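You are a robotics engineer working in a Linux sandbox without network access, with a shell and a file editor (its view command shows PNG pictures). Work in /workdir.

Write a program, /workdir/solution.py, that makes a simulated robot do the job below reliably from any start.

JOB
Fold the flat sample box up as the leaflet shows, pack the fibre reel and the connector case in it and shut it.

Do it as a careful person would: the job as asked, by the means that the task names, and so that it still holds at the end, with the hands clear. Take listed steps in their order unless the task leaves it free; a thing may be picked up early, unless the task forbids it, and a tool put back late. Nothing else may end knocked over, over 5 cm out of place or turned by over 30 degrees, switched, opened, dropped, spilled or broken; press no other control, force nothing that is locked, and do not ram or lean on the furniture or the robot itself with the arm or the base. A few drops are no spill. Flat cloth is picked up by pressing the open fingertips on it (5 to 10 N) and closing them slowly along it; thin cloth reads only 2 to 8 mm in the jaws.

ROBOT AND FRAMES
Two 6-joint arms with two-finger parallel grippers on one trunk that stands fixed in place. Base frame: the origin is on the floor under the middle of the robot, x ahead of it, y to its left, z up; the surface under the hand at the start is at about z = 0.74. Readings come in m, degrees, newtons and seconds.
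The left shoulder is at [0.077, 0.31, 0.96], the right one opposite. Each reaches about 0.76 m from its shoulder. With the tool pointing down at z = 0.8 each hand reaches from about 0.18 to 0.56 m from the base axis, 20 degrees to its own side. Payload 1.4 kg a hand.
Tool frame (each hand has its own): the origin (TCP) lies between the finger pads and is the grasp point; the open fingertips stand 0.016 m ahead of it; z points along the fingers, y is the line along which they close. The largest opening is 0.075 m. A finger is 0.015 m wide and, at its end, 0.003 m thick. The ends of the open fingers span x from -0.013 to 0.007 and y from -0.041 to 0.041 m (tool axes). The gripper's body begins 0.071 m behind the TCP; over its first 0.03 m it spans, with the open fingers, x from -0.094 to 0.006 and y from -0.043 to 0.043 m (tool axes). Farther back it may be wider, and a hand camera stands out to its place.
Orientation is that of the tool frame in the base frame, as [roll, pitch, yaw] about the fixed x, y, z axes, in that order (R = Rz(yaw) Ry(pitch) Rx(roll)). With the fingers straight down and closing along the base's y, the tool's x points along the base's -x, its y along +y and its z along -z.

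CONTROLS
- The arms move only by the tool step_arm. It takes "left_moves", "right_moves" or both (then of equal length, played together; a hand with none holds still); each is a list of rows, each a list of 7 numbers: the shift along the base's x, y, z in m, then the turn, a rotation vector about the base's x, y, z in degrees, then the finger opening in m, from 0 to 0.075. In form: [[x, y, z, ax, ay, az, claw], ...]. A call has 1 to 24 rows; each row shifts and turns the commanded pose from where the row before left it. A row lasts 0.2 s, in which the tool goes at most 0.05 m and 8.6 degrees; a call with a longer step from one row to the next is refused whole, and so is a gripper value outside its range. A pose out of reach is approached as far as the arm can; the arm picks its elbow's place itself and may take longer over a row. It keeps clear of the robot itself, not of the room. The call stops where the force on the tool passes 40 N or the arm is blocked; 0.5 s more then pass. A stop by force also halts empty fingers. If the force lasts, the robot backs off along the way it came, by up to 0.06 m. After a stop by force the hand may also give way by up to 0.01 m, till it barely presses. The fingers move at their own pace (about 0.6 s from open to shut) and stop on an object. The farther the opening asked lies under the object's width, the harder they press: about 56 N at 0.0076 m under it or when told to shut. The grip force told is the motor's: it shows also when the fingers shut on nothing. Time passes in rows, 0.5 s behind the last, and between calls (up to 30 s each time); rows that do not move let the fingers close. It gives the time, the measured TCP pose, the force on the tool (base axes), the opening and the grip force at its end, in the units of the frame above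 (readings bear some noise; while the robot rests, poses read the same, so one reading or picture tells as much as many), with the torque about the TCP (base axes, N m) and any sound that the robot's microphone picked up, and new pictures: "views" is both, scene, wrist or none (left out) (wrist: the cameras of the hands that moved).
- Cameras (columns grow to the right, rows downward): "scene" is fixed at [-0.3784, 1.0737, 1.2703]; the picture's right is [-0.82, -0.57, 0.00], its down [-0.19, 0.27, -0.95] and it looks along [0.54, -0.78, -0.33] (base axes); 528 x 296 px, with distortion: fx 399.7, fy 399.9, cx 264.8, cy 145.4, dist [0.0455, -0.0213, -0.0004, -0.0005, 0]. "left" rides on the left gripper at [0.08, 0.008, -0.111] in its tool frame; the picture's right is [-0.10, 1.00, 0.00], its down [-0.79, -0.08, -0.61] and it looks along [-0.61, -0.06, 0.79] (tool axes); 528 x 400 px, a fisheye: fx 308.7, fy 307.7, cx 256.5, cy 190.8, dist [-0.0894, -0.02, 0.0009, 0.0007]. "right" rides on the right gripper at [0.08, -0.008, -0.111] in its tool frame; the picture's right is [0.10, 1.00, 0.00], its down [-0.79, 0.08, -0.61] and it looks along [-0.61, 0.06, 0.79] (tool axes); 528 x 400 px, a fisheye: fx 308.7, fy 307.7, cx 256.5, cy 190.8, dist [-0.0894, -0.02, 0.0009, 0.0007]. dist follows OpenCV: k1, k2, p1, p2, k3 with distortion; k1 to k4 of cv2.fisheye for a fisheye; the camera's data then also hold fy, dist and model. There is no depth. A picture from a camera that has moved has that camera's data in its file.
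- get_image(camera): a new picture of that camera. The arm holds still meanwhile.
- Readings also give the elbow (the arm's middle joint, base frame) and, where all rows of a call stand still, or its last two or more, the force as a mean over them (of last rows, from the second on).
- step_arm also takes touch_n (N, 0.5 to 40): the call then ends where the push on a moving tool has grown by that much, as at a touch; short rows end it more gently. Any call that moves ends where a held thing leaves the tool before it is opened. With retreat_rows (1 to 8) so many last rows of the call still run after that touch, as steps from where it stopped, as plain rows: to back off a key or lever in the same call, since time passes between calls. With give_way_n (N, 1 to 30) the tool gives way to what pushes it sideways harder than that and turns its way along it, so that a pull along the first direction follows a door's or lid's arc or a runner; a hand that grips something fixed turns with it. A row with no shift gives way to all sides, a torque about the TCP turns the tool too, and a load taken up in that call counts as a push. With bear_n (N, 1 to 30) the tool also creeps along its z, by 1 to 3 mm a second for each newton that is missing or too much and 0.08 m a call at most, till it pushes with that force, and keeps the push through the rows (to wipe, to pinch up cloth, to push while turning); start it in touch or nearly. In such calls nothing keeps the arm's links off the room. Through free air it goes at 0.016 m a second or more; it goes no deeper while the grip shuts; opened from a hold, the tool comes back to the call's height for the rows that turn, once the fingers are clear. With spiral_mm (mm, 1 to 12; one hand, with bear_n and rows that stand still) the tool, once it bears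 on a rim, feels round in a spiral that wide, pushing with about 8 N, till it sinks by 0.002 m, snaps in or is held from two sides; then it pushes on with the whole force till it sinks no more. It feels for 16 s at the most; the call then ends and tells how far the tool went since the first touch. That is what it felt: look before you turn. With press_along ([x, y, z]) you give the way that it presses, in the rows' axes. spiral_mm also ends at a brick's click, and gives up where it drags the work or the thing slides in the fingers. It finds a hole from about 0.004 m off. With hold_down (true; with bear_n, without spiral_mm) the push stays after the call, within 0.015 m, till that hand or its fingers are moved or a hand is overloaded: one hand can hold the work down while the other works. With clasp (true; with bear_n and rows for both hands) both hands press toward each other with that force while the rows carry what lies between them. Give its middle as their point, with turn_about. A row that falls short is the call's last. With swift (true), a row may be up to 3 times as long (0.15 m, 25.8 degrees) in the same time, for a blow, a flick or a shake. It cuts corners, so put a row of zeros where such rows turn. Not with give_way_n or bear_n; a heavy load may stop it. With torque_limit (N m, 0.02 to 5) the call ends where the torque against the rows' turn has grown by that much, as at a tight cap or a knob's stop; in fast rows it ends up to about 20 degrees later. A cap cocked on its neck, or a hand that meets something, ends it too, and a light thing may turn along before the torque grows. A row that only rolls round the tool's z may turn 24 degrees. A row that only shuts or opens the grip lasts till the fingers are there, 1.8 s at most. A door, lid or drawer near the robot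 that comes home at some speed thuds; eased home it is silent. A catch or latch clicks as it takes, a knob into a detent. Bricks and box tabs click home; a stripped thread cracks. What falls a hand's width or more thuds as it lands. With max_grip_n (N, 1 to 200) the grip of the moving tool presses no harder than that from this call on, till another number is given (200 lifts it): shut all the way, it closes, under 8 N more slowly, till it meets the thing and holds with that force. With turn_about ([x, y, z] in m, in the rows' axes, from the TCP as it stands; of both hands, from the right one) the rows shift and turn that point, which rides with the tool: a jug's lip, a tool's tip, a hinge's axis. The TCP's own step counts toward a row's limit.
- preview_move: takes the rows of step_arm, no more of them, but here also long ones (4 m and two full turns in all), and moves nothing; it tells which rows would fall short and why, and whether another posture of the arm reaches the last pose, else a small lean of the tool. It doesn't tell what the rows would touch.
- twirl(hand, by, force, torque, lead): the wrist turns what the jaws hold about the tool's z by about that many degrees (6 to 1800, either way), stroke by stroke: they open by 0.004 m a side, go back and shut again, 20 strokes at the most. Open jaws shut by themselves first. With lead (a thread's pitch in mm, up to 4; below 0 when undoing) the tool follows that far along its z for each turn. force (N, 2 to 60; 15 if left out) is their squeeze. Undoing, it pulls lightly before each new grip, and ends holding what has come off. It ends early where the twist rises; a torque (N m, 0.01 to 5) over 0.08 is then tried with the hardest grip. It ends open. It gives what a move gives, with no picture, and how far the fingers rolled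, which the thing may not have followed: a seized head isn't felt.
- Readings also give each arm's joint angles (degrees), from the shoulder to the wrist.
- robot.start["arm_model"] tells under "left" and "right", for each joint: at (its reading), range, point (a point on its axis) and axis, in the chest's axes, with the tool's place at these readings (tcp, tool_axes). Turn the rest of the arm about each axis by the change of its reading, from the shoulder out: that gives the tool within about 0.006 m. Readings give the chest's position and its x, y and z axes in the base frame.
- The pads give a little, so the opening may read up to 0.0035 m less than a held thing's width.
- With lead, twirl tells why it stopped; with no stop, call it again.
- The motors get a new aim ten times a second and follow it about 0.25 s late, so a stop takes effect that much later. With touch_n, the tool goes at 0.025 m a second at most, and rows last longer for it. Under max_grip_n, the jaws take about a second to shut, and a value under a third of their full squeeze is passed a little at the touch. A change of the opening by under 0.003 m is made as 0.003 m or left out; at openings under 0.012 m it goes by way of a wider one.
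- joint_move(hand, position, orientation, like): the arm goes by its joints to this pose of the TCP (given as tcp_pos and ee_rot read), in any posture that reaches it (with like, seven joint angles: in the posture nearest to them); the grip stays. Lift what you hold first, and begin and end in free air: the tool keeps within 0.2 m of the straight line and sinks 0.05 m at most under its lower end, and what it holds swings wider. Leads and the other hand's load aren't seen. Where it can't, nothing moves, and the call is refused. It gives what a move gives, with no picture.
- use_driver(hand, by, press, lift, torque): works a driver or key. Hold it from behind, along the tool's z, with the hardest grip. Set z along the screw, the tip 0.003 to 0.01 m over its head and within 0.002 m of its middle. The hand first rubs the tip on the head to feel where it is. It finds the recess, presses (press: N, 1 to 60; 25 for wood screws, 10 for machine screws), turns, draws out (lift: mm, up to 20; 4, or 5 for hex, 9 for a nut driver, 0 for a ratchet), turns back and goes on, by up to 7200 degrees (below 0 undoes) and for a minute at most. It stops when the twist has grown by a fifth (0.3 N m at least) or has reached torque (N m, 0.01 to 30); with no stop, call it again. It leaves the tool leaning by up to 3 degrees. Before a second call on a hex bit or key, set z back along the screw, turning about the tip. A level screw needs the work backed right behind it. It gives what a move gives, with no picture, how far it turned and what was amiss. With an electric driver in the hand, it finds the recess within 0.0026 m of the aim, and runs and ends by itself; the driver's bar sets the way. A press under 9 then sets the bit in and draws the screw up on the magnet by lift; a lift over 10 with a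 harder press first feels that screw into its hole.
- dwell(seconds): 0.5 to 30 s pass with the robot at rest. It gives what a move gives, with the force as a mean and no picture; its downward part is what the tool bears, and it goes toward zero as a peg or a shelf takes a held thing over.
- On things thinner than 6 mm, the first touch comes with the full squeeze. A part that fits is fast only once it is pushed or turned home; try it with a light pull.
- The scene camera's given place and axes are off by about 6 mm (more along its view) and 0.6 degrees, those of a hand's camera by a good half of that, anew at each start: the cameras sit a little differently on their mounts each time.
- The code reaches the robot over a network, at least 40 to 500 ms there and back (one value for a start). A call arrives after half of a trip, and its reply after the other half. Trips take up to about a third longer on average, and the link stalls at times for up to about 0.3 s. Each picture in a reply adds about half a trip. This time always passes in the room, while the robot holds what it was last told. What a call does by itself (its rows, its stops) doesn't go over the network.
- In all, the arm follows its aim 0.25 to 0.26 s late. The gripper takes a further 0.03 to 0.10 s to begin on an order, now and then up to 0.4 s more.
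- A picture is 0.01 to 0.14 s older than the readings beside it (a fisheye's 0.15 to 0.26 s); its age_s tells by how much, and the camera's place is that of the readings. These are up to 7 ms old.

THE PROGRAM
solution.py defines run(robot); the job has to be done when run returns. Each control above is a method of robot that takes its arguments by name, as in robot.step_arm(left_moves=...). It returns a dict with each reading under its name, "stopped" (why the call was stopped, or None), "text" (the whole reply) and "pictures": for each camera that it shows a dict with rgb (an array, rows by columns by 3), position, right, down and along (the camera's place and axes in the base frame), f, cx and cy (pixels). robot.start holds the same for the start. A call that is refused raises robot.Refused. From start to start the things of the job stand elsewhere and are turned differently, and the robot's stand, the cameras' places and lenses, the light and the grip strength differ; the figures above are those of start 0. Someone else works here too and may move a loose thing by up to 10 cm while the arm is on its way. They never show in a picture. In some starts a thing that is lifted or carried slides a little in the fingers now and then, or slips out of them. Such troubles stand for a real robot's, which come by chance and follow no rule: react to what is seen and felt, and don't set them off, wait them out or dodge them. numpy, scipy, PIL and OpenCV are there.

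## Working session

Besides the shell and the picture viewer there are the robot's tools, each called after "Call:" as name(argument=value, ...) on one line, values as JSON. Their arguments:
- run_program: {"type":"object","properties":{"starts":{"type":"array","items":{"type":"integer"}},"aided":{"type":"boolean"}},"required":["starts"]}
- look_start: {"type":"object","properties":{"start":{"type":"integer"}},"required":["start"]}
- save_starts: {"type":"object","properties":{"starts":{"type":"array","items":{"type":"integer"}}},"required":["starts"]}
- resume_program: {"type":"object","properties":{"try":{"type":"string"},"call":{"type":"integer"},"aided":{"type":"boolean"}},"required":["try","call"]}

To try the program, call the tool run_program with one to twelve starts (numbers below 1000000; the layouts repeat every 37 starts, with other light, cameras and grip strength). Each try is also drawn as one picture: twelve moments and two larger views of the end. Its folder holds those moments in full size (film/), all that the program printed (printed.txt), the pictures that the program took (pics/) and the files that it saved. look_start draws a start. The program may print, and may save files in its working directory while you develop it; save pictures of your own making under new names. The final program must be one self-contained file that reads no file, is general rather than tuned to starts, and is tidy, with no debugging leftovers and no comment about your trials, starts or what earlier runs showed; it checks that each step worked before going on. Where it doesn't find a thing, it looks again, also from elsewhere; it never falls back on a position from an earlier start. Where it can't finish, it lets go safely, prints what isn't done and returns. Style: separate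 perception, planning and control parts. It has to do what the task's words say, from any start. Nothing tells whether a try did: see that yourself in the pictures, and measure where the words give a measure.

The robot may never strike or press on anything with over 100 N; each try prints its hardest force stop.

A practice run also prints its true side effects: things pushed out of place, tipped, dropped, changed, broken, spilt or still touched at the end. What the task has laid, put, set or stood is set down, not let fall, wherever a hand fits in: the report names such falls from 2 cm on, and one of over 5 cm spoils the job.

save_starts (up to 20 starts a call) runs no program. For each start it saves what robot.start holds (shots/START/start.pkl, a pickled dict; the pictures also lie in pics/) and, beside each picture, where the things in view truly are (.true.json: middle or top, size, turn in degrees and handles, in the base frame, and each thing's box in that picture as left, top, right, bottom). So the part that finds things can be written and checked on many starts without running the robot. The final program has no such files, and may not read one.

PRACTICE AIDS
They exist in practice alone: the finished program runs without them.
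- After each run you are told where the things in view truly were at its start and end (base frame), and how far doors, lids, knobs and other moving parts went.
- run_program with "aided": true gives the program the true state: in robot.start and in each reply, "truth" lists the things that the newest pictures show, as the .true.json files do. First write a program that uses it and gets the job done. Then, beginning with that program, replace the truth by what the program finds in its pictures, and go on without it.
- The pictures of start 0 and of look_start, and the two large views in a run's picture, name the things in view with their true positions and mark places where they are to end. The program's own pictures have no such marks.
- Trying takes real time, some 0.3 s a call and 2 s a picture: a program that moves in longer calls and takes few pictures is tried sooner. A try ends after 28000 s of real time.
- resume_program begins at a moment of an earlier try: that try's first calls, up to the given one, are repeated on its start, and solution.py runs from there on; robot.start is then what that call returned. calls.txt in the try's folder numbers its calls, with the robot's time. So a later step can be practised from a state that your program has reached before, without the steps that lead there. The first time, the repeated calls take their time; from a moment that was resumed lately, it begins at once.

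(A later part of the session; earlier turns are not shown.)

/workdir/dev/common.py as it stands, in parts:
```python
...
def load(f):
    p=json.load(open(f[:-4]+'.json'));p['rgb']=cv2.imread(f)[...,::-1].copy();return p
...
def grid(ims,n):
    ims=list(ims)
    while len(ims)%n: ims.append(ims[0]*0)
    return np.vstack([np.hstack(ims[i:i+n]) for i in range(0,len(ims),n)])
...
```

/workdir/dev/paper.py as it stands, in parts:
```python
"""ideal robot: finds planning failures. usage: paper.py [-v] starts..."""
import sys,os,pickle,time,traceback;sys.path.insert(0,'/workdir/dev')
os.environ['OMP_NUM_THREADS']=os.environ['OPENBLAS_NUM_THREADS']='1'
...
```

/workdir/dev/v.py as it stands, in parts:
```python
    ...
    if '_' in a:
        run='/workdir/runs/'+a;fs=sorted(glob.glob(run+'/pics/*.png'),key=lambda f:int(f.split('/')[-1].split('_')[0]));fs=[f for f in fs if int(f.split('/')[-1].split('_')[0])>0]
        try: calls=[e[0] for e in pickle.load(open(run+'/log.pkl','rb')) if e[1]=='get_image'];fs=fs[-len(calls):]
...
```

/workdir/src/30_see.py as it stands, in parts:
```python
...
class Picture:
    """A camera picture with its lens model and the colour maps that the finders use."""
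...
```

Call:
run_program(starts=[74,76,77,79,81,83,84,86,88,92,93,95])

```text
start 74: the program ran to its end; ended at 1698 s after 701 calls; force stops 1, the hardest at 40 N; side effects: none; picture: runs/097_start74/film.png
truly, at the start (base frame, m): flat sample box middle [0.424, 0.156, 0.741], turned 4.0 degrees; fibre reel middle [0.319, -0.264, 0.753], turned 81.0 degrees; flat sample box inside top [0.424, 0.157, 0.743], turned 4.0 degrees; connector case middle [0.451, -0.255, 0.752], turned -10.0 degrees; flat sample box left side middle [0.316, 0.148, 0.741], turned to 0.0 degrees (shut 90.0, open 0.0); flat sample box left front ear middle [0.324, 0.048, 0.741], turned to -0.0 degrees (shut 90.0, open 0.0); flat sample box front wall middle [0.431, 0.058, 0.741], turned to -0.0 degrees (shut 90.0, open 0.0); flat sample box wall top middle [0.433, 0.033, 0.741], turned to -0.0 degrees (shut 90.0, open 0.0); flat sample box left back ear middle [0.309, 0.245, 0.741], turned to 0.0 degrees (shut 90.0, open 0.0); flat sample box inner wall middle [0.435, 0.008, 0.741], turned to 0.0 degrees (shut 90.0, open 0.0); flat sample box back wall middle [0.417, 0.254, 0.741], turned to -0.0 degrees (shut 90.0, open 0.0); flat sample box right side middle [0.532, 0.164, 0.741], turned to 0.0 degrees (shut 90.0, open 0.0); flat sample box right front ear middle [0.539, 0.064, 0.741], turned to -0.0 degrees (shut 90.0, open 0.0); flat sample box left lid wing middle [0.312, 0.342, 0.741], turned to 0.0 degrees (shut 90.0, open 0.0); flat sample box lid middle [0.41, 0.346, 0.741], turned to 0.0 degrees (shut 90.0, open 0.0); flat sample box right back ear middle [0.524, 0.261, 0.741], turned to 0.0 degrees (shut 90.0, open 0.0)
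truly, at the end (base frame, m): flat sample box inside top [0.414, -0.038, 0.743], turned 21.0 degrees; flat sample box wall top middle [0.441, -0.109, 0.785], turned to 80.9 degrees (shut 90.0, open 0.0); flat sample box front wall middle [0.442, -0.112, 0.763], turned to 89.4 degrees (shut 90.0, open 0.0); flat sample box inner wall middle [0.439, -0.105, 0.764], turned to 98.0 degrees (shut 90.0, open 0.0); flat sample box left side middle [0.334, -0.071, 0.763], turned to 90.7 degrees (shut 90.0, open 0.0); flat sample box left lid wing middle [0.338, -0.064, 0.766], turned to 97.9 degrees (shut 90.0, open 0.0); flat sample box lid middle [0.412, -0.034, 0.782], turned to 94.1 degrees (shut 90.0, open 0.0); flat sample box back wall middle [0.387, 0.032, 0.763], turned to 87.8 degrees (shut 90.0, open 0.0)
truly, parts that move: flat sample box left side turns from 90 (shut) to 0 (open) degrees: 0 at the start, 0 to 159.3 on the way, 90.7 at the end; flat sample box left front ear turns from 90 (shut) to 0 (open) degrees: -0 at the start, -74.4 to 165.1 on the way, 89.6 at the end; flat sample box front wall turns from 90 (shut) to 0 (open) degrees: -0 at the start, -0 to 90.6 on the way, 89.4 at the end; flat sample box wall top turns from 90 (shut) to 0 (open) degrees: -0 at the start, -0.1 to 89.7 on the way, 80.9 at the end; flat sample box left back ear turns from 90 (shut) to 0 (open) degrees: 0 at the start, -74.4 to 169.7 on the way, 94.5 at the end; flat sample box inner wall turns from 90 (shut) to 0 (open) degrees: 0 at the start, 0 to 109.5 on the way, 98 at the end; flat sample box back wall turns from 90 (shut) to 0 (open) degrees: -0 at the start, -2 to 90.8 on the way, 87.8 at the end; flat sample box right side turns from 90 (shut) to 0 (open) degrees: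 0 at the start, 0 to 159.6 on the way, 91.8 at the end
The box is folded, packed and shut.

start 76: the program ran to its end; ended at 1883 s after 666 calls; force stops 0; side effects: none; picture: runs/097_start76/film.png
truly, at the start (base frame, m): flat sample box middle [0.377, 0.114, 0.741], turned -11.0 degrees; fibre reel middle [0.32, -0.181, 0.753], turned 161.0 degrees; flat sample box inside top [0.378, 0.116, 0.743], turned -11.0 degrees; connector case middle [0.568, -0.262, 0.752], turned -88.0 degrees; flat sample box left side middle [0.271, 0.134, 0.741], turned to 0.0 degrees (shut 90.0, open 0.0); flat sample box left front ear middle [0.252, 0.036, 0.741], turned to -0.0 degrees (shut 90.0, open 0.0); flat sample box front wall middle [0.359, 0.017, 0.741], turned to -0.0 degrees (shut 90.0, open 0.0); flat sample box left back ear middle [0.29, 0.23, 0.741], turned to 0.0 degrees (shut 90.0, open 0.0); flat sample box wall top middle [0.354, -0.007, 0.741], turned to -0.0 degrees (shut 90.0, open 0.0); flat sample box inner wall middle [0.349, -0.031, 0.741], turned to 0.0 degrees (shut 90.0, open 0.0); flat sample box back wall middle [0.396, 0.21, 0.741], turned to -0.0 degrees (shut 90.0, open 0.0); flat sample box right side middle [0.484, 0.093, 0.741], turned to 0.0 degrees (shut 90.0, open 0.0); flat sample box left lid wing middle [0.317, 0.323, 0.741], turned to 0.0 degrees (shut 90.0, open 0.0); flat sample box right front ear middle [0.464, -0.005, 0.741], turned to -0.0 degrees (shut 90.0, open 0.0); flat sample box lid middle [0.413, 0.302, 0.741], turned to 0.0 degrees (shut 90.0, open 0.0); flat sample box right back ear middle [0.502, 0.189, 0.741], turned to 0.0 degrees (shut 90.0, open 0.0)
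truly, at the end (base frame, m): flat sample box inside top [0.423, -0.035, 0.743], turned 22.0 degrees; flat sample box wall top middle [0.452, -0.105, 0.785], turned to 82.2 degrees (shut 90.0, open 0.0); flat sample box front wall middle [0.453, -0.108, 0.763], turned to 89.4 degrees (shut 90.0, open 0.0); flat sample box inner wall middle [0.45, -0.101, 0.764], turned to 96.7 degrees (shut 90.0, open 0.0); flat sample box lid flap middle [0.449, -0.097, 0.767], turned to 87.4 degrees (shut 90.0, open 0.0); flat sample box left side middle [0.344, -0.069, 0.763], turned to 91.3 degrees (shut 90.0, open 0.0); flat sample box left lid wing middle [0.348, -0.063, 0.768], turned to 96.9 degrees (shut 90.0, open 0.0); flat sample box lid middle [0.422, -0.03, 0.784], turned to 92.3 degrees (shut 90.0, open 0.0); flat sample box back wall middle [0.395, 0.035, 0.763], turned to 87.8 degrees (shut 90.0, open 0.0); flat sample box left back ear middle [0.34, 0.006, 0.762], turned to 95.5 degrees (shut 90.0, open 0.0)
truly, parts that move: flat sample box left side turns from 90 (shut) to 0 (open) degrees: 0 at the start, 0 to 159.7 on the way, 91.3 at the end; flat sample box left front ear turns from 90 (shut) to 0 (open) degrees: -0 at the start, -75.5 to 160.4 on the way, 89.6 at the end; flat sample box front wall turns from 90 (shut) to 0 (open) degrees: -0 at the start, -0.4 to 90.6 on the way, 89.4 at the end; flat sample box left back ear turns from 90 (shut) to 0 (open) degrees: 0 at the start, -75.5 to 172 on the way, 95.5 at the end; flat sample box wall top turns from 90 (shut) to 0 (open) degrees: -0 at the start, -0.1 to 97.2 on the way, 82.2 at the end; flat sample box inner wall turns from 90 (shut) to 0 (open) degrees: 0 at the start, 0 to 109.2 on the way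, 96.7 at the end; flat sample box back wall turns from 90 (shut) to 0 (open) degrees: -0 at the start, -3.5 to 91 on the way, 87.8 at the end; flat sample box right side turns from 90 (shut) to 0 (open) degrees: 0 at the start, 0 to 160.2 on the way, 91.1 at the end
The box is folded, packed and shut.

start 77: the program ran to its end; ended at 2010 s after 713 calls; force stops 0; side effects: none; picture: runs/097_start77/film.png
truly, at the start (base frame, m): flat sample box middle [0.349, 0.071, 0.741], turned 168.0 degrees; fibre reel middle [0.336, -0.325, 0.753], turned -23.0 degrees; flat sample box inside top [0.349, 0.069, 0.743], turned 168.0 degrees; connector case middle [0.425, -0.292, 0.752], turned -67.0 degrees; flat sample box lid flap middle [0.292, -0.203, 0.741], turned to 0.0 degrees (shut 90.0, open 0.0); flat sample box right side middle [0.243, 0.093, 0.741], turned to 0.0 degrees (shut 90.0, open 0.0); flat sample box right back ear middle [0.224, -0.003, 0.741], turned to 0.0 degrees (shut 90.0, open 0.0); flat sample box back wall middle [0.329, -0.025, 0.741], turned to -0.0 degrees (shut 90.0, open 0.0); flat sample box lid middle [0.31, -0.116, 0.741], turned to 0.0 degrees (shut 90.0, open 0.0); flat sample box left lid wing middle [0.406, -0.139, 0.741], turned to 0.0 degrees (shut 90.0, open 0.0); flat sample box right front ear middle [0.264, 0.191, 0.741], turned to -0.0 degrees (shut 90.0, open 0.0); flat sample box right lid wing middle [0.213, -0.099, 0.741], turned to 0.0 degrees (shut 90.0, open 0.0); flat sample box front wall middle [0.369, 0.167, 0.741], turned to -0.0 degrees (shut 90.0, open 0.0); flat sample box wall top middle [0.374, 0.191, 0.741], turned to -0.0 degrees (shut 90.0, open 0.0); flat sample box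 left side middle [0.455, 0.049, 0.741], turned to 0.0 degrees (shut 90.0, open 0.0); flat sample box left back ear middle [0.435, -0.047, 0.741], turned to 0.0 degrees (shut 90.0, open 0.0)
truly, at the end (base frame, m): flat sample box middle [0.367, 0.056, 0.741], turned -179.0 degrees; fibre reel middle [0.368, 0.082, 0.756], turned -23.0 degrees; flat sample box inside top [0.367, 0.054, 0.743], turned -179.0 degrees; connector case middle [0.367, 0.021, 0.755], turned 0.0 degrees; flat sample box wall top middle [0.366, 0.13, 0.785], turned to 80.6 degrees (shut 90.0, open 0.0); flat sample box front wall middle [0.366, 0.133, 0.763], turned to 89.4 degrees (shut 90.0, open 0.0); flat sample box inner wall middle [0.366, 0.126, 0.764], turned to 98.3 degrees (shut 90.0, open 0.0); flat sample box lid flap middle [0.366, 0.121, 0.766], turned to 86.3 degrees (shut 90.0, open 0.0); flat sample box right side middle [0.281, 0.055, 0.763], turned to 91.8 degrees (shut 90.0, open 0.0); flat sample box right lid wing middle [0.287, 0.051, 0.768], turned to 98.7 degrees (shut 90.0, open 0.0); flat sample box lid middle [0.367, 0.049, 0.784], turned to 93.2 degrees (shut 90.0, open 0.0); flat sample box left lid wing middle [0.446, 0.053, 0.768], turned to 102.2 degrees (shut 90.0, open 0.0); flat sample box left side middle [0.453, 0.057, 0.763], turned to 90.1 degrees (shut 90.0, open 0.0); flat sample box right back ear middle [0.306, -0.017, 0.762], turned to 91.4 degrees (shut 90.0, open 0.0); flat sample box back wall middle [0.368, -0.022, 0.763], turned to 87.2 degrees (shut 90.0, open 0.0); flat sample box left back ear middle [0.43, -0.016, 0.763], turned to 90.0 degrees (shut 90.0, open 0.0)
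truly, parts that move: flat sample box lid flap turns from 90 (shut) to 0 (open) degrees: 0 at the start, 0 to 129.7 on the way, 86.3 at the end; flat sample box right side turns from 90 (shut) to 0 (open) degrees: 0 at the start, 0 to 160.3 on the way, 91.8 at the end; flat sample box right back ear turns from 90 (shut) to 0 (open) degrees: 0 at the start, -77.6 to 172 on the way, 91.4 at the end; flat sample box back wall turns from 90 (shut) to 0 (open) degrees: -0 at the start, -2.7 to 90.6 on the way, 87.2 at the end; flat sample box lid turns from 90 (shut) to 0 (open) degrees: 0 at the start, 0 to 93.2 on the way, 93.2 at the end; flat sample box left lid wing turns from 90 (shut) to 0 (open) degrees: 0 at the start, 0 to 172 on the way, 102.2 at the end; flat sample box right front ear turns from 90 (shut) to 0 (open) degrees: -0 at the start, -77.6 to 160.2 on the way, 89.6 at the end; flat sample box right lid wing turns from 90 (shut) to 0 (open) degrees: 0 at the start, 0 to 172 on the way, 98.7 at the end
The box is folded, packed and shut.

start 79: the program ran to its end; ended at 1820 s after 706 calls; force stops 1, the hardest at 40 N; side effects: none; picture: runs/097_start79/film.png
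truly, at the start (base frame, m): flat sample box middle [0.509, 0.138, 0.741], turned 16.0 degrees; fibre reel middle [0.385, -0.124, 0.753], turned 158.0 degrees; flat sample box inside top [0.509, 0.14, 0.743], turned 16.0 degrees; connector case middle [0.48, -0.218, 0.752], turned -79.0 degrees; flat sample box lid flap middle [0.434, 0.407, 0.741], turned to 0.0 degrees (shut 90.0, open 0.0); flat sample box left lid wing middle [0.362, 0.298, 0.741], turned to 0.0 degrees (shut 90.0, open 0.0); flat sample box lid middle [0.458, 0.322, 0.741], turned to 0.0 degrees (shut 90.0, open 0.0); flat sample box left back ear middle [0.379, 0.203, 0.741], turned to 0.0 degrees (shut 90.0, open 0.0); flat sample box right lid wing middle [0.552, 0.351, 0.741], turned to 0.0 degrees (shut 90.0, open 0.0); flat sample box back wall middle [0.483, 0.233, 0.741], turned to -0.0 degrees (shut 90.0, open 0.0)
truly, at the end (base frame, m): flat sample box middle [0.415, -0.037, 0.741], turned 21.0 degrees; flat sample box inside top [0.415, -0.035, 0.743], turned 21.0 degrees; flat sample box wall top middle [0.442, -0.106, 0.785], turned to 78.8 degrees (shut 90.0, open 0.0); flat sample box front wall middle [0.443, -0.109, 0.763], turned to 89.5 degrees (shut 90.0, open 0.0); flat sample box inner wall middle [0.44, -0.102, 0.765], turned to 100.1 degrees (shut 90.0, open 0.0); flat sample box lid flap middle [0.439, -0.098, 0.766], turned to 86.3 degrees (shut 90.0, open 0.0); flat sample box left side middle [0.335, -0.068, 0.763], turned to 90.9 degrees (shut 90.0, open 0.0); flat sample box left lid wing middle [0.338, -0.062, 0.768], turned to 94.3 degrees (shut 90.0, open 0.0); flat sample box lid middle [0.413, -0.03, 0.784], turned to 93.3 degrees (shut 90.0, open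 0.0); flat sample box back wall middle [0.387, 0.035, 0.763], turned to 87.3 degrees (shut 90.0, open 0.0)
truly, parts that move: flat sample box lid flap turns from 90 (shut) to 0 (open) degrees: 0 at the start, 0 to 125.8 on the way, 86.3 at the end; flat sample box left lid wing turns from 90 (shut) to 0 (open) degrees: 0 at the start, 0 to 167.4 on the way, 94.3 at the end; flat sample box lid turns from 90 (shut) to 0 (open) degrees: 0 at the start, 0 to 93.3 on the way, 93.3 at the end; flat sample box left back ear turns from 90 (shut) to 0 (open) degrees: 0 at the start, -76.5 to 168.5 on the way, 91.3 at the end; flat sample box right lid wing turns from 90 (shut) to 0 (open) degrees: 0 at the start, -0.3 to 172 on the way, 98.3 at the end; flat sample box back wall turns from 90 (shut) to 0 (open) degrees: -0 at the start, -4.4 to 90.7 on the way, 87.3 at the end; flat sample box left side turns from 90 (shut) to 0 (open) degrees: 0 at the start, 0 to 160 on the way, 90.9 at the end; flat sample box right back ear turns from 90 (shut) to 0 (open) degrees: 0 at the start, -78.6 to 168 on the way, 91.9 at the end
The box is folded, packed and shut.

start 81: the program ran to its end; ended at 1661 s after 688 calls; force stops 0; side effects: none; picture: runs/097_start81/film.png
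truly, at the start (base frame, m): flat sample box middle [0.384, 0.244, 0.741], turned 12.0 degrees; fibre reel middle [0.393, -0.212, 0.753], turned 149.0 degrees; flat sample box inside top [0.383, 0.245, 0.743], turned 12.0 degrees; connector case middle [0.425, -0.035, 0.752], turned -72.0 degrees; flat sample box left side middle [0.278, 0.22, 0.741], turned to 0.0 degrees (shut 90.0, open 0.0); flat sample box front wall middle [0.405, 0.148, 0.741], turned to -0.0 degrees (shut 90.0, open 0.0); flat sample box left front ear middle [0.3, 0.122, 0.741], turned to -0.0 degrees (shut 90.0, open 0.0); flat sample box wall top middle [0.41, 0.123, 0.741], turned to -0.0 degrees (shut 90.0, open 0.0); flat sample box back wall middle [0.362, 0.34, 0.741], turned to -0.0 degrees (shut 90.0, open 0.0); flat sample box left back ear middle [0.257, 0.316, 0.741], turned to 0.0 degrees (shut 90.0, open 0.0); flat sample box inner wall middle [0.415, 0.099, 0.741], turned to 0.0 degrees (shut 90.0, open 0.0); flat sample box right side middle [0.489, 0.267, 0.741], turned to 0.0 degrees (shut 90.0, open 0.0); flat sample box right front ear middle [0.511, 0.169, 0.741], turned to -0.0 degrees (shut 90.0, open 0.0); flat sample box right back ear middle [0.468, 0.362, 0.741], turned to 0.0 degrees (shut 90.0, open 0.0); flat sample box lid middle [0.342, 0.43, 0.741], turned to 0.0 degrees (shut 90.0, open 0.0); flat sample box left lid wing middle [0.246, 0.412, 0.741], turned to 0.0 degrees (shut 90.0, open 0.0)
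truly, at the end (base frame, m): flat sample box inside top [0.423, -0.044, 0.743], turned 22.0 degrees; flat sample box wall top middle [0.451, -0.114, 0.785], turned to 79.9 degrees (shut 90.0, open 0.0); flat sample box front wall middle [0.452, -0.117, 0.763], turned to 89.4 degrees (shut 90.0, open 0.0); flat sample box inner wall middle [0.45, -0.111, 0.765], turned to 99.0 degrees (shut 90.0, open 0.0); flat sample box lid flap middle [0.448, -0.107, 0.765], turned to 87.2 degrees (shut 90.0, open 0.0); flat sample box left side middle [0.344, -0.078, 0.763], turned to 91.4 degrees (shut 90.0, open 0.0); flat sample box left lid wing middle [0.348, -0.073, 0.767], turned to 97.3 degrees (shut 90.0, open 0.0); flat sample box lid middle [0.421, -0.04, 0.783], turned to 92.6 degrees (shut 90.0, open 0.0); leaflet middle [0.68, 0.208, 0.873], turned -96.0 degrees; flat sample box back wall middle [0.394, 0.026, 0.763], turned to 88.2 degrees (shut 90.0, open 0.0)
truly, parts that move: flat sample box left side turns from 90 (shut) to 0 (open) degrees: 0 at the start, 0 to 158 on the way, 91.4 at the end; flat sample box front wall turns from 90 (shut) to 0 (open) degrees: -0 at the start, -1.6 to 90.6 on the way, 89.4 at the end; flat sample box left front ear turns from 90 (shut) to 0 (open) degrees: -0 at the start, -63.4 to 158.3 on the way, 89.6 at the end; flat sample box wall top turns from 90 (shut) to 0 (open) degrees: -0 at the start, -0.7 to 97.4 on the way, 79.9 at the end; flat sample box back wall turns from 90 (shut) to 0 (open) degrees: -0 at the start, -2.5 to 91 on the way, 88.2 at the end; flat sample box left back ear turns from 90 (shut) to 0 (open) degrees: 0 at the start, -70.3 to 172 on the way, 99.4 at the end; flat sample box inner wall turns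 from 90 (shut) to 0 (open) degrees: 0 at the start, -0.4 to 109.5 on the way, 99 at the end; flat sample box right side turns from 90 (shut) to 0 (open) degrees: 0 at the start, 0 to 150.7 on the way, 90.1 at the end
The box is folded, packed and shut.

start 83: the program ran to its end; ended at 1910 s after 692 calls; force stops 0; side effects: none; picture: runs/097_start83/film.png
truly, at the start (base frame, m): flat sample box middle [0.511, 0.176, 0.741], turned 168.0 degrees; fibre reel middle [0.597, -0.164, 0.753], turned -137.0 degrees; flat sample box inside top [0.511, 0.174, 0.743], turned 168.0 degrees; connector case middle [0.399, -0.227, 0.752], turned -126.0 degrees; flat sample box right front ear middle [0.426, 0.296, 0.741], turned to -0.0 degrees (shut 90.0, open 0.0); flat sample box inner wall middle [0.542, 0.32, 0.741], turned to 0.0 degrees (shut 90.0, open 0.0); flat sample box wall top middle [0.537, 0.297, 0.741], turned to -0.0 degrees (shut 90.0, open 0.0); flat sample box front wall middle [0.531, 0.272, 0.741], turned to -0.0 degrees (shut 90.0, open 0.0); flat sample box right side middle [0.405, 0.198, 0.741], turned to 0.0 degrees (shut 90.0, open 0.0)
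truly, at the end (base frame, m): flat sample box middle [0.38, 0.052, 0.741], turned -179.0 degrees; fibre reel middle [0.378, 0.078, 0.756], turned -47.0 degrees; flat sample box inside top [0.38, 0.05, 0.743], turned -179.0 degrees; connector case middle [0.381, 0.018, 0.755], turned -179.0 degrees; flat sample box wall top middle [0.379, 0.126, 0.785], turned to 80.4 degrees (shut 90.0, open 0.0); flat sample box front wall middle [0.379, 0.129, 0.763], turned to 89.4 degrees (shut 90.0, open 0.0); flat sample box inner wall middle [0.379, 0.122, 0.764], turned to 98.5 degrees (shut 90.0, open 0.0); flat sample box lid flap middle [0.379, 0.117, 0.765], turned to 86.0 degrees (shut 90.0, open 0.0); flat sample box right side middle [0.294, 0.051, 0.763], turned to 90.6 degrees (shut 90.0, open 0.0); flat sample box right lid wing middle [0.301, 0.047, 0.767], turned to 98.9 degrees (shut 90.0, open 0.0); flat sample box lid middle [0.38, 0.045, 0.783], turned to 93.6 degrees (shut 90.0, open 0.0); flat sample box right back ear middle [0.319, -0.021, 0.763], turned to 91.9 degrees (shut 90.0, open 0.0); flat sample box back wall middle [0.381, -0.026, 0.763], turned to 87.4 degrees (shut 90.0, open 0.0); flat sample box left lid wing middle [0.46, 0.048, 0.767], turned to 97.8 degrees (shut 90.0, open 0.0); flat sample box left side middle [0.466, 0.053, 0.763], turned to 90.0 degrees (shut 90.0, open 0.0); flat sample box left back ear middle [0.443, -0.02, 0.763], turned to 91.7 degrees (shut 90.0, open 0.0)
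truly, parts that move: flat sample box right front ear turns from 90 (shut) to 0 (open) degrees: -0 at the start, -76.6 to 158.5 on the way, 89.6 at the end; flat sample box inner wall turns from 90 (shut) to 0 (open) degrees: 0 at the start, 0 to 108.9 on the way, 98.5 at the end; flat sample box wall top turns from 90 (shut) to 0 (open) degrees: -0 at the start, -0.2 to 97.5 on the way, 80.4 at the end; flat sample box front wall turns from 90 (shut) to 0 (open) degrees: -0 at the start, -0.4 to 90.6 on the way, 89.4 at the end; flat sample box right side turns from 90 (shut) to 0 (open) degrees: 0 at the start, 0 to 160 on the way, 90.6 at the end; flat sample box lid flap turns from 90 (shut) to 0 (open) degrees: 0 at the start, 0 to 125 on the way, 86 at the end; flat sample box right lid wing turns from 90 (shut) to 0 (open) degrees: 0 at the start, 0 to 172 on the way, 98.9 at the end; flat sample box back wall turns from 90 (shut) to 0 (open) degrees: -0 at the start, -2.1 to 90.7 on the way, 87.4 at the end
The box is folded, packed and shut.

start 84: the program ran to its end; ended at 1957 s after 728 calls; force stops 0; side effects: none; picture: runs/097_start84/film.png
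truly, at the start (base frame, m): flat sample box middle [0.508, 0.273, 0.741], turned 142.0 degrees; fibre reel middle [0.474, -0.055, 0.753], turned -37.0 degrees; flat sample box inside top [0.507, 0.272, 0.743], turned 142.0 degrees; connector case middle [0.487, -0.185, 0.752], turned 50.0 degrees; flat sample box right side middle [0.422, 0.339, 0.741], turned to 0.0 degrees (shut 90.0, open 0.0); flat sample box right back ear middle [0.363, 0.262, 0.741], turned to 0.0 degrees (shut 90.0, open 0.0); flat sample box right front ear middle [0.484, 0.418, 0.741], turned to -0.0 degrees (shut 90.0, open 0.0); flat sample box right lid wing middle [0.312, 0.179, 0.741], turned to 0.0 degrees (shut 90.0, open 0.0); flat sample box front wall middle [0.568, 0.351, 0.741], turned to -0.0 degrees (shut 90.0, open 0.0); flat sample box back wall middle [0.448, 0.195, 0.741], turned to -0.0 degrees (shut 90.0, open 0.0)
truly, at the end (base frame, m): flat sample box middle [0.423, -0.009, 0.741], turned -179.0 degrees; fibre reel middle [0.424, 0.01, 0.756], turned -7.0 degrees; flat sample box inside top [0.423, -0.01, 0.743], turned -179.0 degrees; connector case middle [0.42, -0.041, 0.755], turned 179.0 degrees; flat sample box right back ear middle [0.363, -0.082, 0.762], turned to 91.5 degrees (shut 90.0, open 0.0); flat sample box back wall middle [0.424, -0.086, 0.763], turned to 87.2 degrees (shut 90.0, open 0.0); flat sample box wall top middle [0.422, 0.065, 0.785], turned to 80.5 degrees (shut 90.0, open 0.0); flat sample box left back ear middle [0.486, -0.08, 0.762], turned to 91.2 degrees (shut 90.0, open 0.0); flat sample box front wall middle [0.422, 0.068, 0.763], turned to 89.4 degrees (shut 90.0, open 0.0); flat sample box inner wall middle [0.422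, 0.061, 0.764], turned to 98.5 degrees (shut 90.0, open 0.0); flat sample box lid flap middle [0.422, 0.057, 0.768], turned to 87.1 degrees (shut 90.0, open 0.0); flat sample box right lid wing middle [0.344, -0.014, 0.769], turned to 98.2 degrees (shut 90.0, open 0.0); flat sample box lid middle [0.423, -0.016, 0.785], turned to 92.4 degrees (shut 90.0, open 0.0); flat sample box right side middle [0.337, -0.01, 0.763], turned to 91.8 degrees (shut 90.0, open 0.0); flat sample box left lid wing middle [0.503, -0.012, 0.769], turned to 98.8 degrees (shut 90.0, open 0.0); flat sample box left side middle [0.509, -0.007, 0.763], turned to 91.0 degrees (shut 90.0, open 0.0)
truly, parts that move: flat sample box right side turns from 90 (shut) to 0 (open) degrees: 0 at the start, 0 to 159.9 on the way, 91.8 at the end; flat sample box right back ear turns from 90 (shut) to 0 (open) degrees: 0 at the start, -76.2 to 165.1 on the way, 91.5 at the end; flat sample box right front ear turns from 90 (shut) to 0 (open) degrees: -0 at the start, -76.2 to 167.1 on the way, 89.6 at the end; flat sample box right lid wing turns from 90 (shut) to 0 (open) degrees: 0 at the start, 0 to 172 on the way, 98.2 at the end; flat sample box front wall turns from 90 (shut) to 0 (open) degrees: -0 at the start, -1.4 to 90.8 on the way, 89.4 at the end; flat sample box back wall turns from 90 (shut) to 0 (open) degrees: -0 at the start, -2.3 to 90.8 on the way, 87.2 at the end; flat sample box lid turns from 90 (shut) to 0 (open) degrees: -0 at the start, -0 to 92.4 on the way, 92.4 at the end; flat sample box left back ear turns from 90 (shut) to 0 (open) degrees: 0 at the start, -77.1 to 170.6 on the way, 91.2 at the end
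The box is folded, packed and shut.

start 86: the program ran to its end; ended at 1821 s after 670 calls; force stops 0; side effects: none; picture: runs/097_start86/film.png
truly, at the start (base frame, m): flat sample box middle [0.417, 0.023, 0.741], turned 152.0 degrees; fibre reel middle [0.492, -0.401, 0.753], turned -51.0 degrees; flat sample box inside top [0.416, 0.021, 0.743], turned 152.0 degrees; connector case middle [0.499, -0.299, 0.752], turned -142.0 degrees; flat sample box lid flap middle [0.287, -0.225, 0.741], turned to 0.0 degrees (shut 90.0, open 0.0); flat sample box left lid wing middle [0.414, -0.195, 0.741], turned to 0.0 degrees (shut 90.0, open 0.0); flat sample box lid middle [0.328, -0.146, 0.741], turned to -0.0 degrees (shut 90.0, open 0.0); flat sample box right front ear middle [0.368, 0.162, 0.741], turned to -0.0 degrees (shut 90.0, open 0.0); flat sample box right lid wing middle [0.24, -0.103, 0.741], turned to 0.0 degrees (shut 90.0, open 0.0); flat sample box left back ear middle [0.467, -0.114, 0.741], turned to 0.0 degrees (shut 90.0, open 0.0); flat sample box back wall middle [0.372, -0.064, 0.741], turned to -0.0 degrees (shut 90.0, open 0.0); flat sample box inner wall middle [0.486, 0.154, 0.741], turned to 0.0 degrees (shut 90.0, open 0.0); flat sample box right back ear middle [0.276, -0.013, 0.741], turned to 0.0 degrees (shut 90.0, open 0.0); flat sample box wall top middle [0.474, 0.132, 0.741], turned to -0.0 degrees (shut 90.0, open 0.0); flat sample box right side middle [0.321, 0.073, 0.741], turned to 0.0 degrees (shut 90.0, open 0.0); flat sample box front wall middle [0.463, 0.11, 0.741], turned to -0.0 degrees (shut 90.0, open 0.0)
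truly, at the end (base frame, m): flat sample box middle [0.376, 0.045, 0.741], turned -180.0 degrees; fibre reel middle [0.375, 0.075, 0.756], turned -21.0 degrees; flat sample box inside top [0.376, 0.043, 0.743], turned -180.0 degrees; connector case middle [0.374, 0.011, 0.755], turned 179.0 degrees; flat sample box wall top middle [0.376, 0.119, 0.785], turned to 83.1 degrees (shut 90.0, open 0.0); flat sample box front wall middle [0.376, 0.122, 0.763], turned to 89.4 degrees (shut 90.0, open 0.0); flat sample box inner wall middle [0.376, 0.115, 0.764], turned to 95.9 degrees (shut 90.0, open 0.0); flat sample box lid flap middle [0.376, 0.11, 0.767], turned to 86.6 degrees (shut 90.0, open 0.0); flat sample box right side middle [0.29, 0.045, 0.763], turned to 91.8 degrees (shut 90.0, open 0.0); flat sample box right lid wing middle [0.296, 0.041, 0.768], turned to 96.8 degrees (shut 90.0, open 0.0); flat sample box lid middle [0.376, 0.038, 0.784], turned to 92.9 degrees (shut 90.0, open 0.0); flat sample box right back ear middle [0.314, -0.027, 0.762], turned to 92.7 degrees (shut 90.0, open 0.0); flat sample box back wall middle [0.376, -0.032, 0.763], turned to 87.3 degrees (shut 90.0, open 0.0); flat sample box left lid wing middle [0.456, 0.041, 0.768], turned to 97.8 degrees (shut 90.0, open 0.0); flat sample box left side middle [0.462, 0.045, 0.763], turned to 91.8 degrees (shut 90.0, open 0.0); flat sample box left back ear middle [0.437, -0.027, 0.762], turned to 92.9 degrees (shut 90.0, open 0.0)
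truly, parts that move: flat sample box lid flap turns from 90 (shut) to 0 (open) degrees: 0 at the start, 0 to 126.6 on the way, 86.6 at the end; flat sample box left lid wing turns from 90 (shut) to 0 (open) degrees: 0 at the start, 0 to 172 on the way, 97.8 at the end; flat sample box lid turns from 90 (shut) to 0 (open) degrees: -0 at the start, -0 to 92.9 on the way, 92.9 at the end; flat sample box right front ear turns from 90 (shut) to 0 (open) degrees: -0 at the start, -68.9 to 157.2 on the way, 89.6 at the end; flat sample box right lid wing turns from 90 (shut) to 0 (open) degrees: 0 at the start, 0 to 170.4 on the way, 96.8 at the end; flat sample box left back ear turns from 90 (shut) to 0 (open) degrees: 0 at the start, -77.3 to 167.7 on the way, 92.9 at the end; flat sample box back wall turns from 90 (shut) to 0 (open) degrees: -0 at the start, -2.1 to 90.7 on the way, 87.3 at the end; flat sample box inner wall turns from 90 (shut) to 0 (open) degrees: 0 at the start, 0 to 107.3 on the way, 95.9 at the end
The box is folded, packed and shut.

start 88: the program ran to its end; ended at 1916 s after 710 calls; force stops 1, the hardest at 40 N; side effects: none; picture: runs/097_start88/film.png
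truly, at the start (base frame, m): flat sample box middle [0.501, 0.236, 0.741], turned -156.0 degrees; fibre reel middle [0.53, -0.122, 0.753], turned -45.0 degrees; flat sample box inside top [0.502, 0.235, 0.743], turned -156.0 degrees; connector case middle [0.71, -0.162, 0.752], turned -61.0 degrees; flat sample box inner wall middle [0.441, 0.371, 0.741], turned to 0.0 degrees (shut 90.0, open 0.0); flat sample box right front ear middle [0.362, 0.283, 0.741], turned to -0.0 degrees (shut 90.0, open 0.0); flat sample box wall top middle [0.451, 0.348, 0.741], turned to -0.0 degrees (shut 90.0, open 0.0); flat sample box front wall middle [0.461, 0.326, 0.741], turned to -0.0 degrees (shut 90.0, open 0.0); flat sample box right side middle [0.403, 0.192, 0.741], turned to 0.0 degrees (shut 90.0, open 0.0); flat sample box left front ear middle [0.559, 0.372, 0.741], turned to -0.0 degrees (shut 90.0, open 0.0)
truly, at the end (base frame, m): flat sample box middle [0.435, -0.023, 0.741], turned 180.0 degrees; fibre reel middle [0.433, 0.0, 0.756], turned 45.0 degrees; flat sample box inside top [0.435, -0.025, 0.743], turned 180.0 degrees; connector case middle [0.439, -0.058, 0.755], turned 0.0 degrees; flat sample box right back ear middle [0.373, -0.096, 0.762], turned to 90.0 degrees (shut 90.0, open 0.0); flat sample box back wall middle [0.435, -0.101, 0.763], turned to 87.3 degrees (shut 90.0, open 0.0); flat sample box wall top middle [0.435, 0.051, 0.785], turned to 79.2 degrees (shut 90.0, open 0.0); flat sample box left back ear middle [0.497, -0.097, 0.763], turned to 89.7 degrees (shut 90.0, open 0.0); flat sample box front wall middle [0.435, 0.054, 0.763], turned to 89.4 degrees (shut 90.0, open 0.0); flat sample box inner wall middle [0.435, 0.047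, 0.765], turned to 99.7 degrees (shut 90.0, open 0.0); flat sample box right lid wing middle [0.354, -0.028, 0.765], turned to 94.3 degrees (shut 90.0, open 0.0); flat sample box lid flap middle [0.435, 0.042, 0.761], turned to 84.3 degrees (shut 90.0, open 0.0); flat sample box right side middle [0.349, -0.023, 0.763], turned to 91.3 degrees (shut 90.0, open 0.0); flat sample box lid middle [0.435, -0.03, 0.781], turned to 95.3 degrees (shut 90.0, open 0.0)
truly, parts that move: flat sample box inner wall turns from 90 (shut) to 0 (open) degrees: 0 at the start, 0 to 108.8 on the way, 99.7 at the end; flat sample box right front ear turns from 90 (shut) to 0 (open) degrees: -0 at the start, -72.7 to 164.4 on the way, 89.6 at the end; flat sample box wall top turns from 90 (shut) to 0 (open) degrees: -0 at the start, -0.1 to 97.6 on the way, 79.2 at the end; flat sample box front wall turns from 90 (shut) to 0 (open) degrees: -0 at the start, -0.4 to 90.7 on the way, 89.4 at the end; flat sample box right side turns from 90 (shut) to 0 (open) degrees: 0 at the start, 0 to 158.9 on the way, 91.3 at the end; flat sample box left front ear turns from 90 (shut) to 0 (open) degrees: -0 at the start, -78.2 to 158.5 on the way, 89.6 at the end; flat sample box back wall turns from 90 (shut) to 0 (open) degrees: -0 at the start, -4 to 90.8 on the way, 87.3 at the end; flat sample box left side turns from 90 (shut) to 0 (open) degrees: 0 at the start, 0 to 160.5 on the way, 90.8 at the end
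The box is folded, packed and shut.

start 92: the program ran to its end; ended at 1845 s after 646 calls; force stops 0; side effects: none; picture: runs/097_start92/film.png
truly, at the start (base frame, m): flat sample box middle [0.398, 0.046, 0.741], turned 11.0 degrees; fibre reel middle [0.579, -0.187, 0.753], turned -28.0 degrees; flat sample box inside top [0.398, 0.048, 0.743], turned 11.0 degrees; connector case middle [0.405, -0.186, 0.752], turned -50.0 degrees; flat sample box left back ear middle [0.274, 0.122, 0.741], turned to 0.0 degrees (shut 90.0, open 0.0); flat sample box back wall middle [0.38, 0.143, 0.741], turned to -0.0 degrees (shut 90.0, open 0.0); flat sample box left side middle [0.292, 0.026, 0.741], turned to 0.0 degrees (shut 90.0, open 0.0); flat sample box left lid wing middle [0.266, 0.219, 0.741], turned to 0.0 degrees (shut 90.0, open 0.0); flat sample box lid middle [0.363, 0.234, 0.741], turned to 0.0 degrees (shut 90.0, open 0.0); flat sample box left front ear middle [0.31, -0.072, 0.741], turned to -0.0 degrees (shut 90.0, open 0.0); flat sample box inner wall middle [0.425, -0.099, 0.741], turned to 0.0 degrees (shut 90.0, open 0.0); flat sample box wall top middle [0.421, -0.075, 0.741], turned to -0.0 degrees (shut 90.0, open 0.0); flat sample box right back ear middle [0.486, 0.162, 0.741], turned to 0.0 degrees (shut 90.0, open 0.0); flat sample box front wall middle [0.416, -0.051, 0.741], turned to -0.0 degrees (shut 90.0, open 0.0); flat sample box right side middle [0.504, 0.066, 0.741], turned to 0.0 degrees (shut 90.0, open 0.0); flat sample box right lid wing middle [0.459, 0.255, 0.741], turned to 0.0 degrees (shut 90.0, open 0.0)
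truly, at the end (base frame, m): flat sample box middle [0.407, -0.041, 0.741], turned 21.0 degrees; flat sample box wall top middle [0.434, -0.11, 0.785], turned to 79.0 degrees (shut 90.0, open 0.0); flat sample box front wall middle [0.435, -0.113, 0.763], turned to 89.4 degrees (shut 90.0, open 0.0); flat sample box inner wall middle [0.433, -0.106, 0.765], turned to 99.8 degrees (shut 90.0, open 0.0); flat sample box lid flap middle [0.431, -0.102, 0.768], turned to 87.1 degrees (shut 90.0, open 0.0); flat sample box left side middle [0.327, -0.072, 0.763], turned to 91.6 degrees (shut 90.0, open 0.0); flat sample box left lid wing middle [0.332, -0.066, 0.769], turned to 99.0 degrees (shut 90.0, open 0.0); flat sample box lid middle [0.405, -0.035, 0.785], turned to 92.5 degrees (shut 90.0, open 0.0); flat sample box back wall middle [0.379, 0.031, 0.763], turned to 87.4 degrees (shut 90.0, open 0.0); leaflet middle [0.661, 0.205, 0.873], turned -78.0 degrees
truly, parts that move: flat sample box left back ear turns from 90 (shut) to 0 (open) degrees: 0 at the start, -76.4 to 170.9 on the way, 93.6 at the end; flat sample box back wall turns from 90 (shut) to 0 (open) degrees: -0 at the start, -2.5 to 90.8 on the way, 87.4 at the end; flat sample box left side turns from 90 (shut) to 0 (open) degrees: 0 at the start, 0 to 160 on the way, 91.6 at the end; flat sample box left lid wing turns from 90 (shut) to 0 (open) degrees: 0 at the start, 0 to 172 on the way, 99 at the end; flat sample box lid turns from 90 (shut) to 0 (open) degrees: 0 at the start, 0 to 92.5 on the way, 92.5 at the end; flat sample box left front ear turns from 90 (shut) to 0 (open) degrees: -0 at the start, -76.4 to 165.2 on the way, 89.6 at the end; flat sample box inner wall turns from 90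 (shut) to 0 (open) degrees: 0 at the start, 0 to 109.4 on the way, 99.8 at the end; flat sample box wall top turns from 90 (shut) to 0 (open) degrees: -0 at the start, -0.1 to 96.8 on the way, 79 at the end
The box is folded, packed and shut.

start 93: the program ran to its end; ended at 1813 s after 667 calls; force stops 0; side effects: none; picture: runs/097_start93/film.png
truly, at the start (base frame, m): flat sample box middle [0.485, 0.022, 0.741], turned -39.0 degrees; fibre reel middle [0.38, -0.155, 0.753], turned -161.0 degrees; flat sample box inside top [0.486, 0.023, 0.743], turned -39.0 degrees; connector case middle [0.478, -0.21, 0.752], turned -171.0 degrees; flat sample box inner wall middle [0.391, -0.092, 0.741], turned to 0.0 degrees (shut 90.0, open 0.0); flat sample box wall top middle [0.407, -0.073, 0.741], turned to -0.0 degrees (shut 90.0, open 0.0); flat sample box front wall middle [0.422, -0.054, 0.741], turned to -0.0 degrees (shut 90.0, open 0.0); flat sample box right front ear middle [0.505, -0.124, 0.741], turned to -0.0 degrees (shut 90.0, open 0.0); flat sample box left front ear middle [0.338, 0.013, 0.741], turned to -0.0 degrees (shut 90.0, open 0.0); flat sample box right side middle [0.568, -0.047, 0.741], turned to 0.0 degrees (shut 90.0, open 0.0); flat sample box left side middle [0.401, 0.091, 0.741], turned to 0.0 degrees (shut 90.0, open 0.0); flat sample box left lid wing middle [0.532, 0.234, 0.741], turned to 0.0 degrees (shut 90.0, open 0.0); flat sample box left back ear middle [0.463, 0.166, 0.741], turned to 0.0 degrees (shut 90.0, open 0.0)
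truly, at the end (base frame, m): flat sample box middle [0.435, -0.045, 0.741], turned 21.0 degrees; flat sample box inside top [0.435, -0.044, 0.743], turned 21.0 degrees; flat sample box wall top middle [0.462, -0.114, 0.785], turned to 78.2 degrees (shut 90.0, open 0.0); flat sample box front wall middle [0.463, -0.117, 0.763], turned to 89.5 degrees (shut 90.0, open 0.0); flat sample box left side middle [0.355, -0.076, 0.763], turned to 91.4 degrees (shut 90.0, open 0.0); flat sample box inner wall middle [0.46, -0.11, 0.765], turned to 100.6 degrees (shut 90.0, open 0.0); flat sample box lid middle [0.433, -0.039, 0.782], turned to 94.8 degrees (shut 90.0, open 0.0); flat sample box back wall middle [0.407, 0.027, 0.763], turned to 87.4 degrees (shut 90.0, open 0.0)
truly, parts that move: flat sample box inner wall turns from 90 (shut) to 0 (open) degrees: 0 at the start, 0 to 109.6 on the way, 100.6 at the end; flat sample box wall top turns from 90 (shut) to 0 (open) degrees: -0 at the start, -0.1 to 93.1 on the way, 78.2 at the end; flat sample box front wall turns from 90 (shut) to 0 (open) degrees: -0 at the start, -0.7 to 90.7 on the way, 89.5 at the end; flat sample box right front ear turns from 90 (shut) to 0 (open) degrees: -0 at the start, -78.2 to 157.9 on the way, 89.6 at the end; flat sample box left front ear turns from 90 (shut) to 0 (open) degrees: -0 at the start, -77.3 to 159.3 on the way, 89.6 at the end; flat sample box right side turns from 90 (shut) to 0 (open) degrees: 0 at the start, 0 to 160.5 on the way, 91.5 at the end; flat sample box left side turns from 90 (shut) to 0 (open) degrees: 0 at the start, 0 to 160.2 on the way, 91.4 at the end; flat sample box left lid wing turns from 90 (shut) to 0 (open) degrees: 0 at the start, 0 to 172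 on the way, 98.4 at the end
The box is folded, packed and shut.

start 95: the program ran to its end; ended at 1646 s after 666 calls; force stops 1, the hardest at 40 N; side effects: none; picture: runs/097_start95/film.png
truly, at the start (base frame, m): flat sample box middle [0.508, 0.228, 0.741], turned 23.0 degrees; fibre reel middle [0.623, 0.01, 0.753], turned 109.0 degrees; flat sample box inside top [0.507, 0.229, 0.743], turned 23.0 degrees; connector case middle [0.522, -0.222, 0.752], turned -76.0 degrees; flat sample box lid flap middle [0.4, 0.486, 0.741], turned to 0.0 degrees (shut 90.0, open 0.0); flat sample box left lid wing middle [0.343, 0.369, 0.741], turned to 0.0 degrees (shut 90.0, open 0.0); flat sample box lid middle [0.434, 0.404, 0.741], turned to 0.0 degrees (shut 90.0, open 0.0); flat sample box right lid wing middle [0.524, 0.445, 0.741], turned to 0.0 degrees (shut 90.0, open 0.0); flat sample box left back ear middle [0.371, 0.276, 0.741], turned to 0.0 degrees (shut 90.0, open 0.0); flat sample box back wall middle [0.47, 0.319, 0.741], turned to -0.0 degrees (shut 90.0, open 0.0); flat sample box right back ear middle [0.57, 0.36, 0.741], turned to 0.0 degrees (shut 90.0, open 0.0)
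truly, at the end (base frame, m): flat sample box inside top [0.416, -0.014, 0.743], turned 0.0 degrees; flat sample box wall top middle [0.416, -0.09, 0.785], turned to 80.1 degrees (shut 90.0, open 0.0); flat sample box front wall middle [0.416, -0.093, 0.763], turned to 89.4 degrees (shut 90.0, open 0.0); flat sample box inner wall middle [0.416, -0.086, 0.765], turned to 98.8 degrees (shut 90.0, open 0.0); flat sample box lid flap middle [0.416, -0.081, 0.767], turned to 86.6 degrees (shut 90.0, open 0.0); flat sample box back wall middle [0.416, 0.062, 0.763], turned to 87.1 degrees (shut 90.0, open 0.0); flat sample box left side middle [0.33, -0.016, 0.763], turned to 91.1 degrees (shut 90.0, open 0.0); flat sample box left lid wing middle [0.335, -0.012, 0.768], turned to 92.1 degrees (shut 90.0, open 0.0); flat sample box lid middle [0.416, -0.009, 0.784], turned to 92.9 degrees (shut 90.0, open 0.0)
truly, parts that move: flat sample box lid flap turns from 90 (shut) to 0 (open) degrees: 0 at the start, 0 to 132 on the way, 86.6 at the end; flat sample box left lid wing turns from 90 (shut) to 0 (open) degrees: 0 at the start, 0 to 162.8 on the way, 92.1 at the end; flat sample box lid turns from 90 (shut) to 0 (open) degrees: 0 at the start, 0 to 92.9 on the way, 92.9 at the end; flat sample box right lid wing turns from 90 (shut) to 0 (open) degrees: 0 at the start, 0 to 172 on the way, 97.5 at the end; flat sample box left back ear turns from 90 (shut) to 0 (open) degrees: 0 at the start, -74.8 to 170 on the way, 90.2 at the end; flat sample box back wall turns from 90 (shut) to 0 (open) degrees: -0 at the start, -4.6 to 90.8 on the way, 87.1 at the end; flat sample box right back ear turns from 90 (shut) to 0 (open) degrees: 0 at the start, -76.7 to 164.5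 on the way, 90.1 at the end; flat sample box right side turns from 90 (shut) to 0 (open) degrees: 0 at the start, 0 to 160.1 on the way, 91.7 at the end
The box is folded, packed and shut.
```

```bash
cd /workdir; ls runs/097_start74 runs/097_start74/film; ls runs/097_start74/pics | grep png | tail -12; tail -5 runs/097_start74/calls.txt; grep -n dwell runs/097_start74/calls.txt | tail -3
```

```text
runs/097_start74:
calls.txt
film
film.png
pics
printed.txt
solution.py

runs/097_start74/film:
00_0s.png
01_52s.png
02_106s.png
03_155s.png
04_244s.png
05_384s.png
06_598s.png
07_783s.png
08_975s.png
09_1142s.png
10_1411s.png
11_1698s.png
688_right.png
692_right.png
695_right.png
703_right.png
705_right.png
709_right.png
714_right.png
717_right.png
726_right.png
728_right.png
757_left.png
759_left.png
697 1686.6 s step_arm
698 1688.2 s step_arm
699 1690.3 s step_arm
700 1694.1 s step_arm
701 1697.5 s step_arm
534:534 1284.6 s dwell
688:688 1656.7 s dwell
691:691 1667.0 s dwell
```

View /workdir/runs/097_start74/film.png

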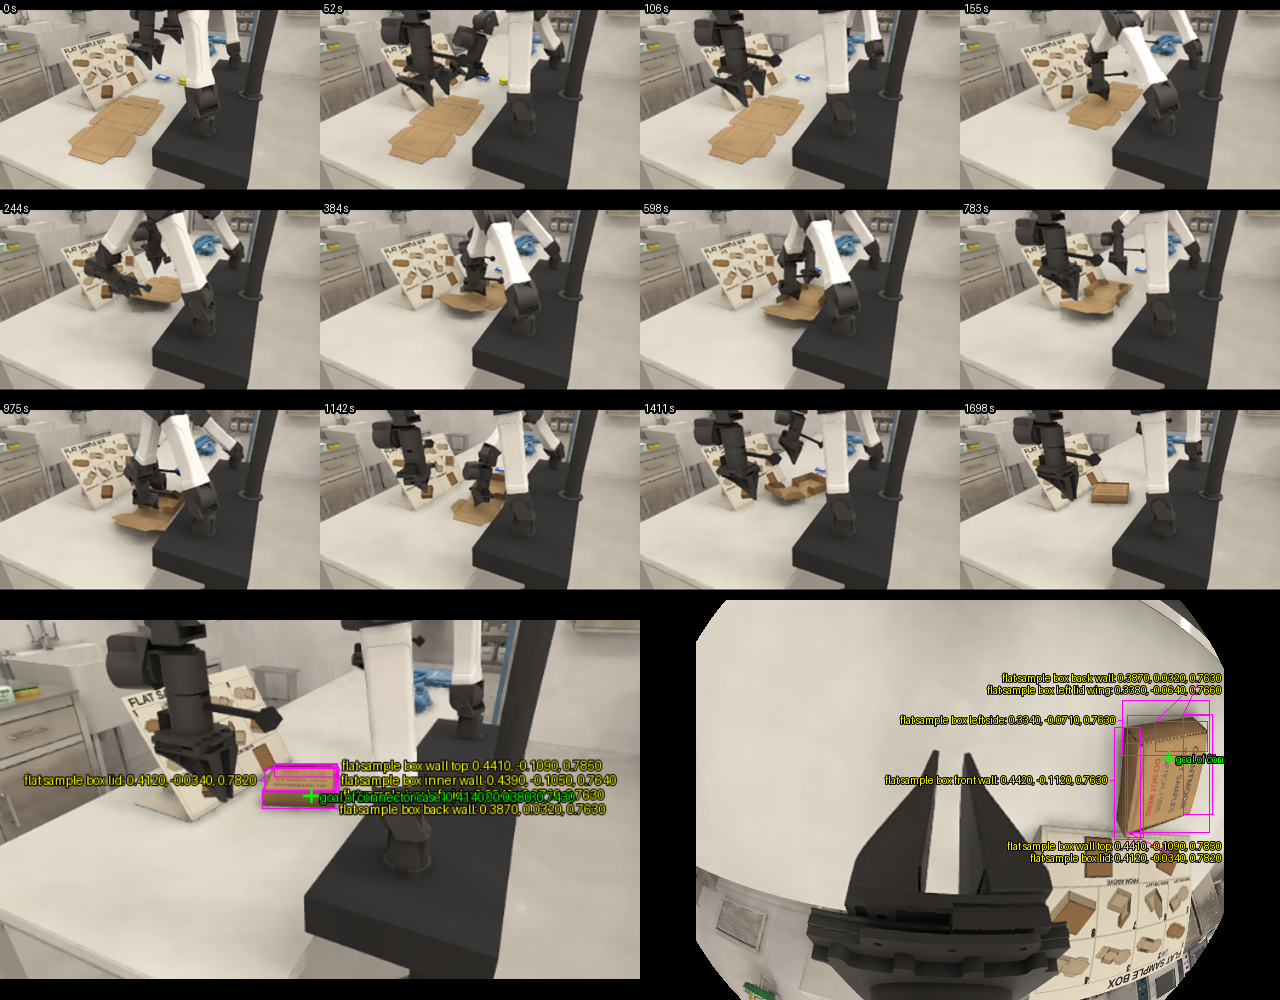

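```bash
cd /workdir; cat > dev/ends.py <<'E'
"""ends.py RUN: last picture before shutting and last picture of all, for each start -> /tmp/ends.png"""
import sys,glob,cv2,numpy as np
sys.path.insert(0,'/workdir/dev')
import common as c, sol
ims=[]
for run in sorted(glob.glob(f'/workdir/runs/{int(sys.argv[1]):03d}_start*'),key=lambda r:int(r.split('start')[1])):
    fs=sorted(glob.glob(run+'/pics/*.png'),key=lambda f:int(f.split('/')[-1].split('_')[0]));n=[int(f.split('/')[-1].split('_')[0]) for f in fs]
    i=max(k for k in range(len(n)-1) if n[k+1]-n[k]>18)
    cand=fs[i-2:i+1];best=max(cand,key=lambda f:(lambda p:min(p.yellow.sum(),p.blue.sum())*(1+.3*cand.index(f)))(sol.Picture(c.load(f))))
    for f in (best,fs[-1]):
        im=cv2.resize(cv2.imread(f),None,fx=.66,fy=.66,interpolation=cv2.INTER_AREA)
        cv2.putText(im,run.split('_')[-1]+' '+f.split('/')[-1][:-4],(4,16),0,.5,(0,0,255),2);ims.append(im)
cv2.imwrite('/tmp/ends.png',c.grid(ims,6))
E
python3 dev/ends.py 97
```

```text
(no output)
```

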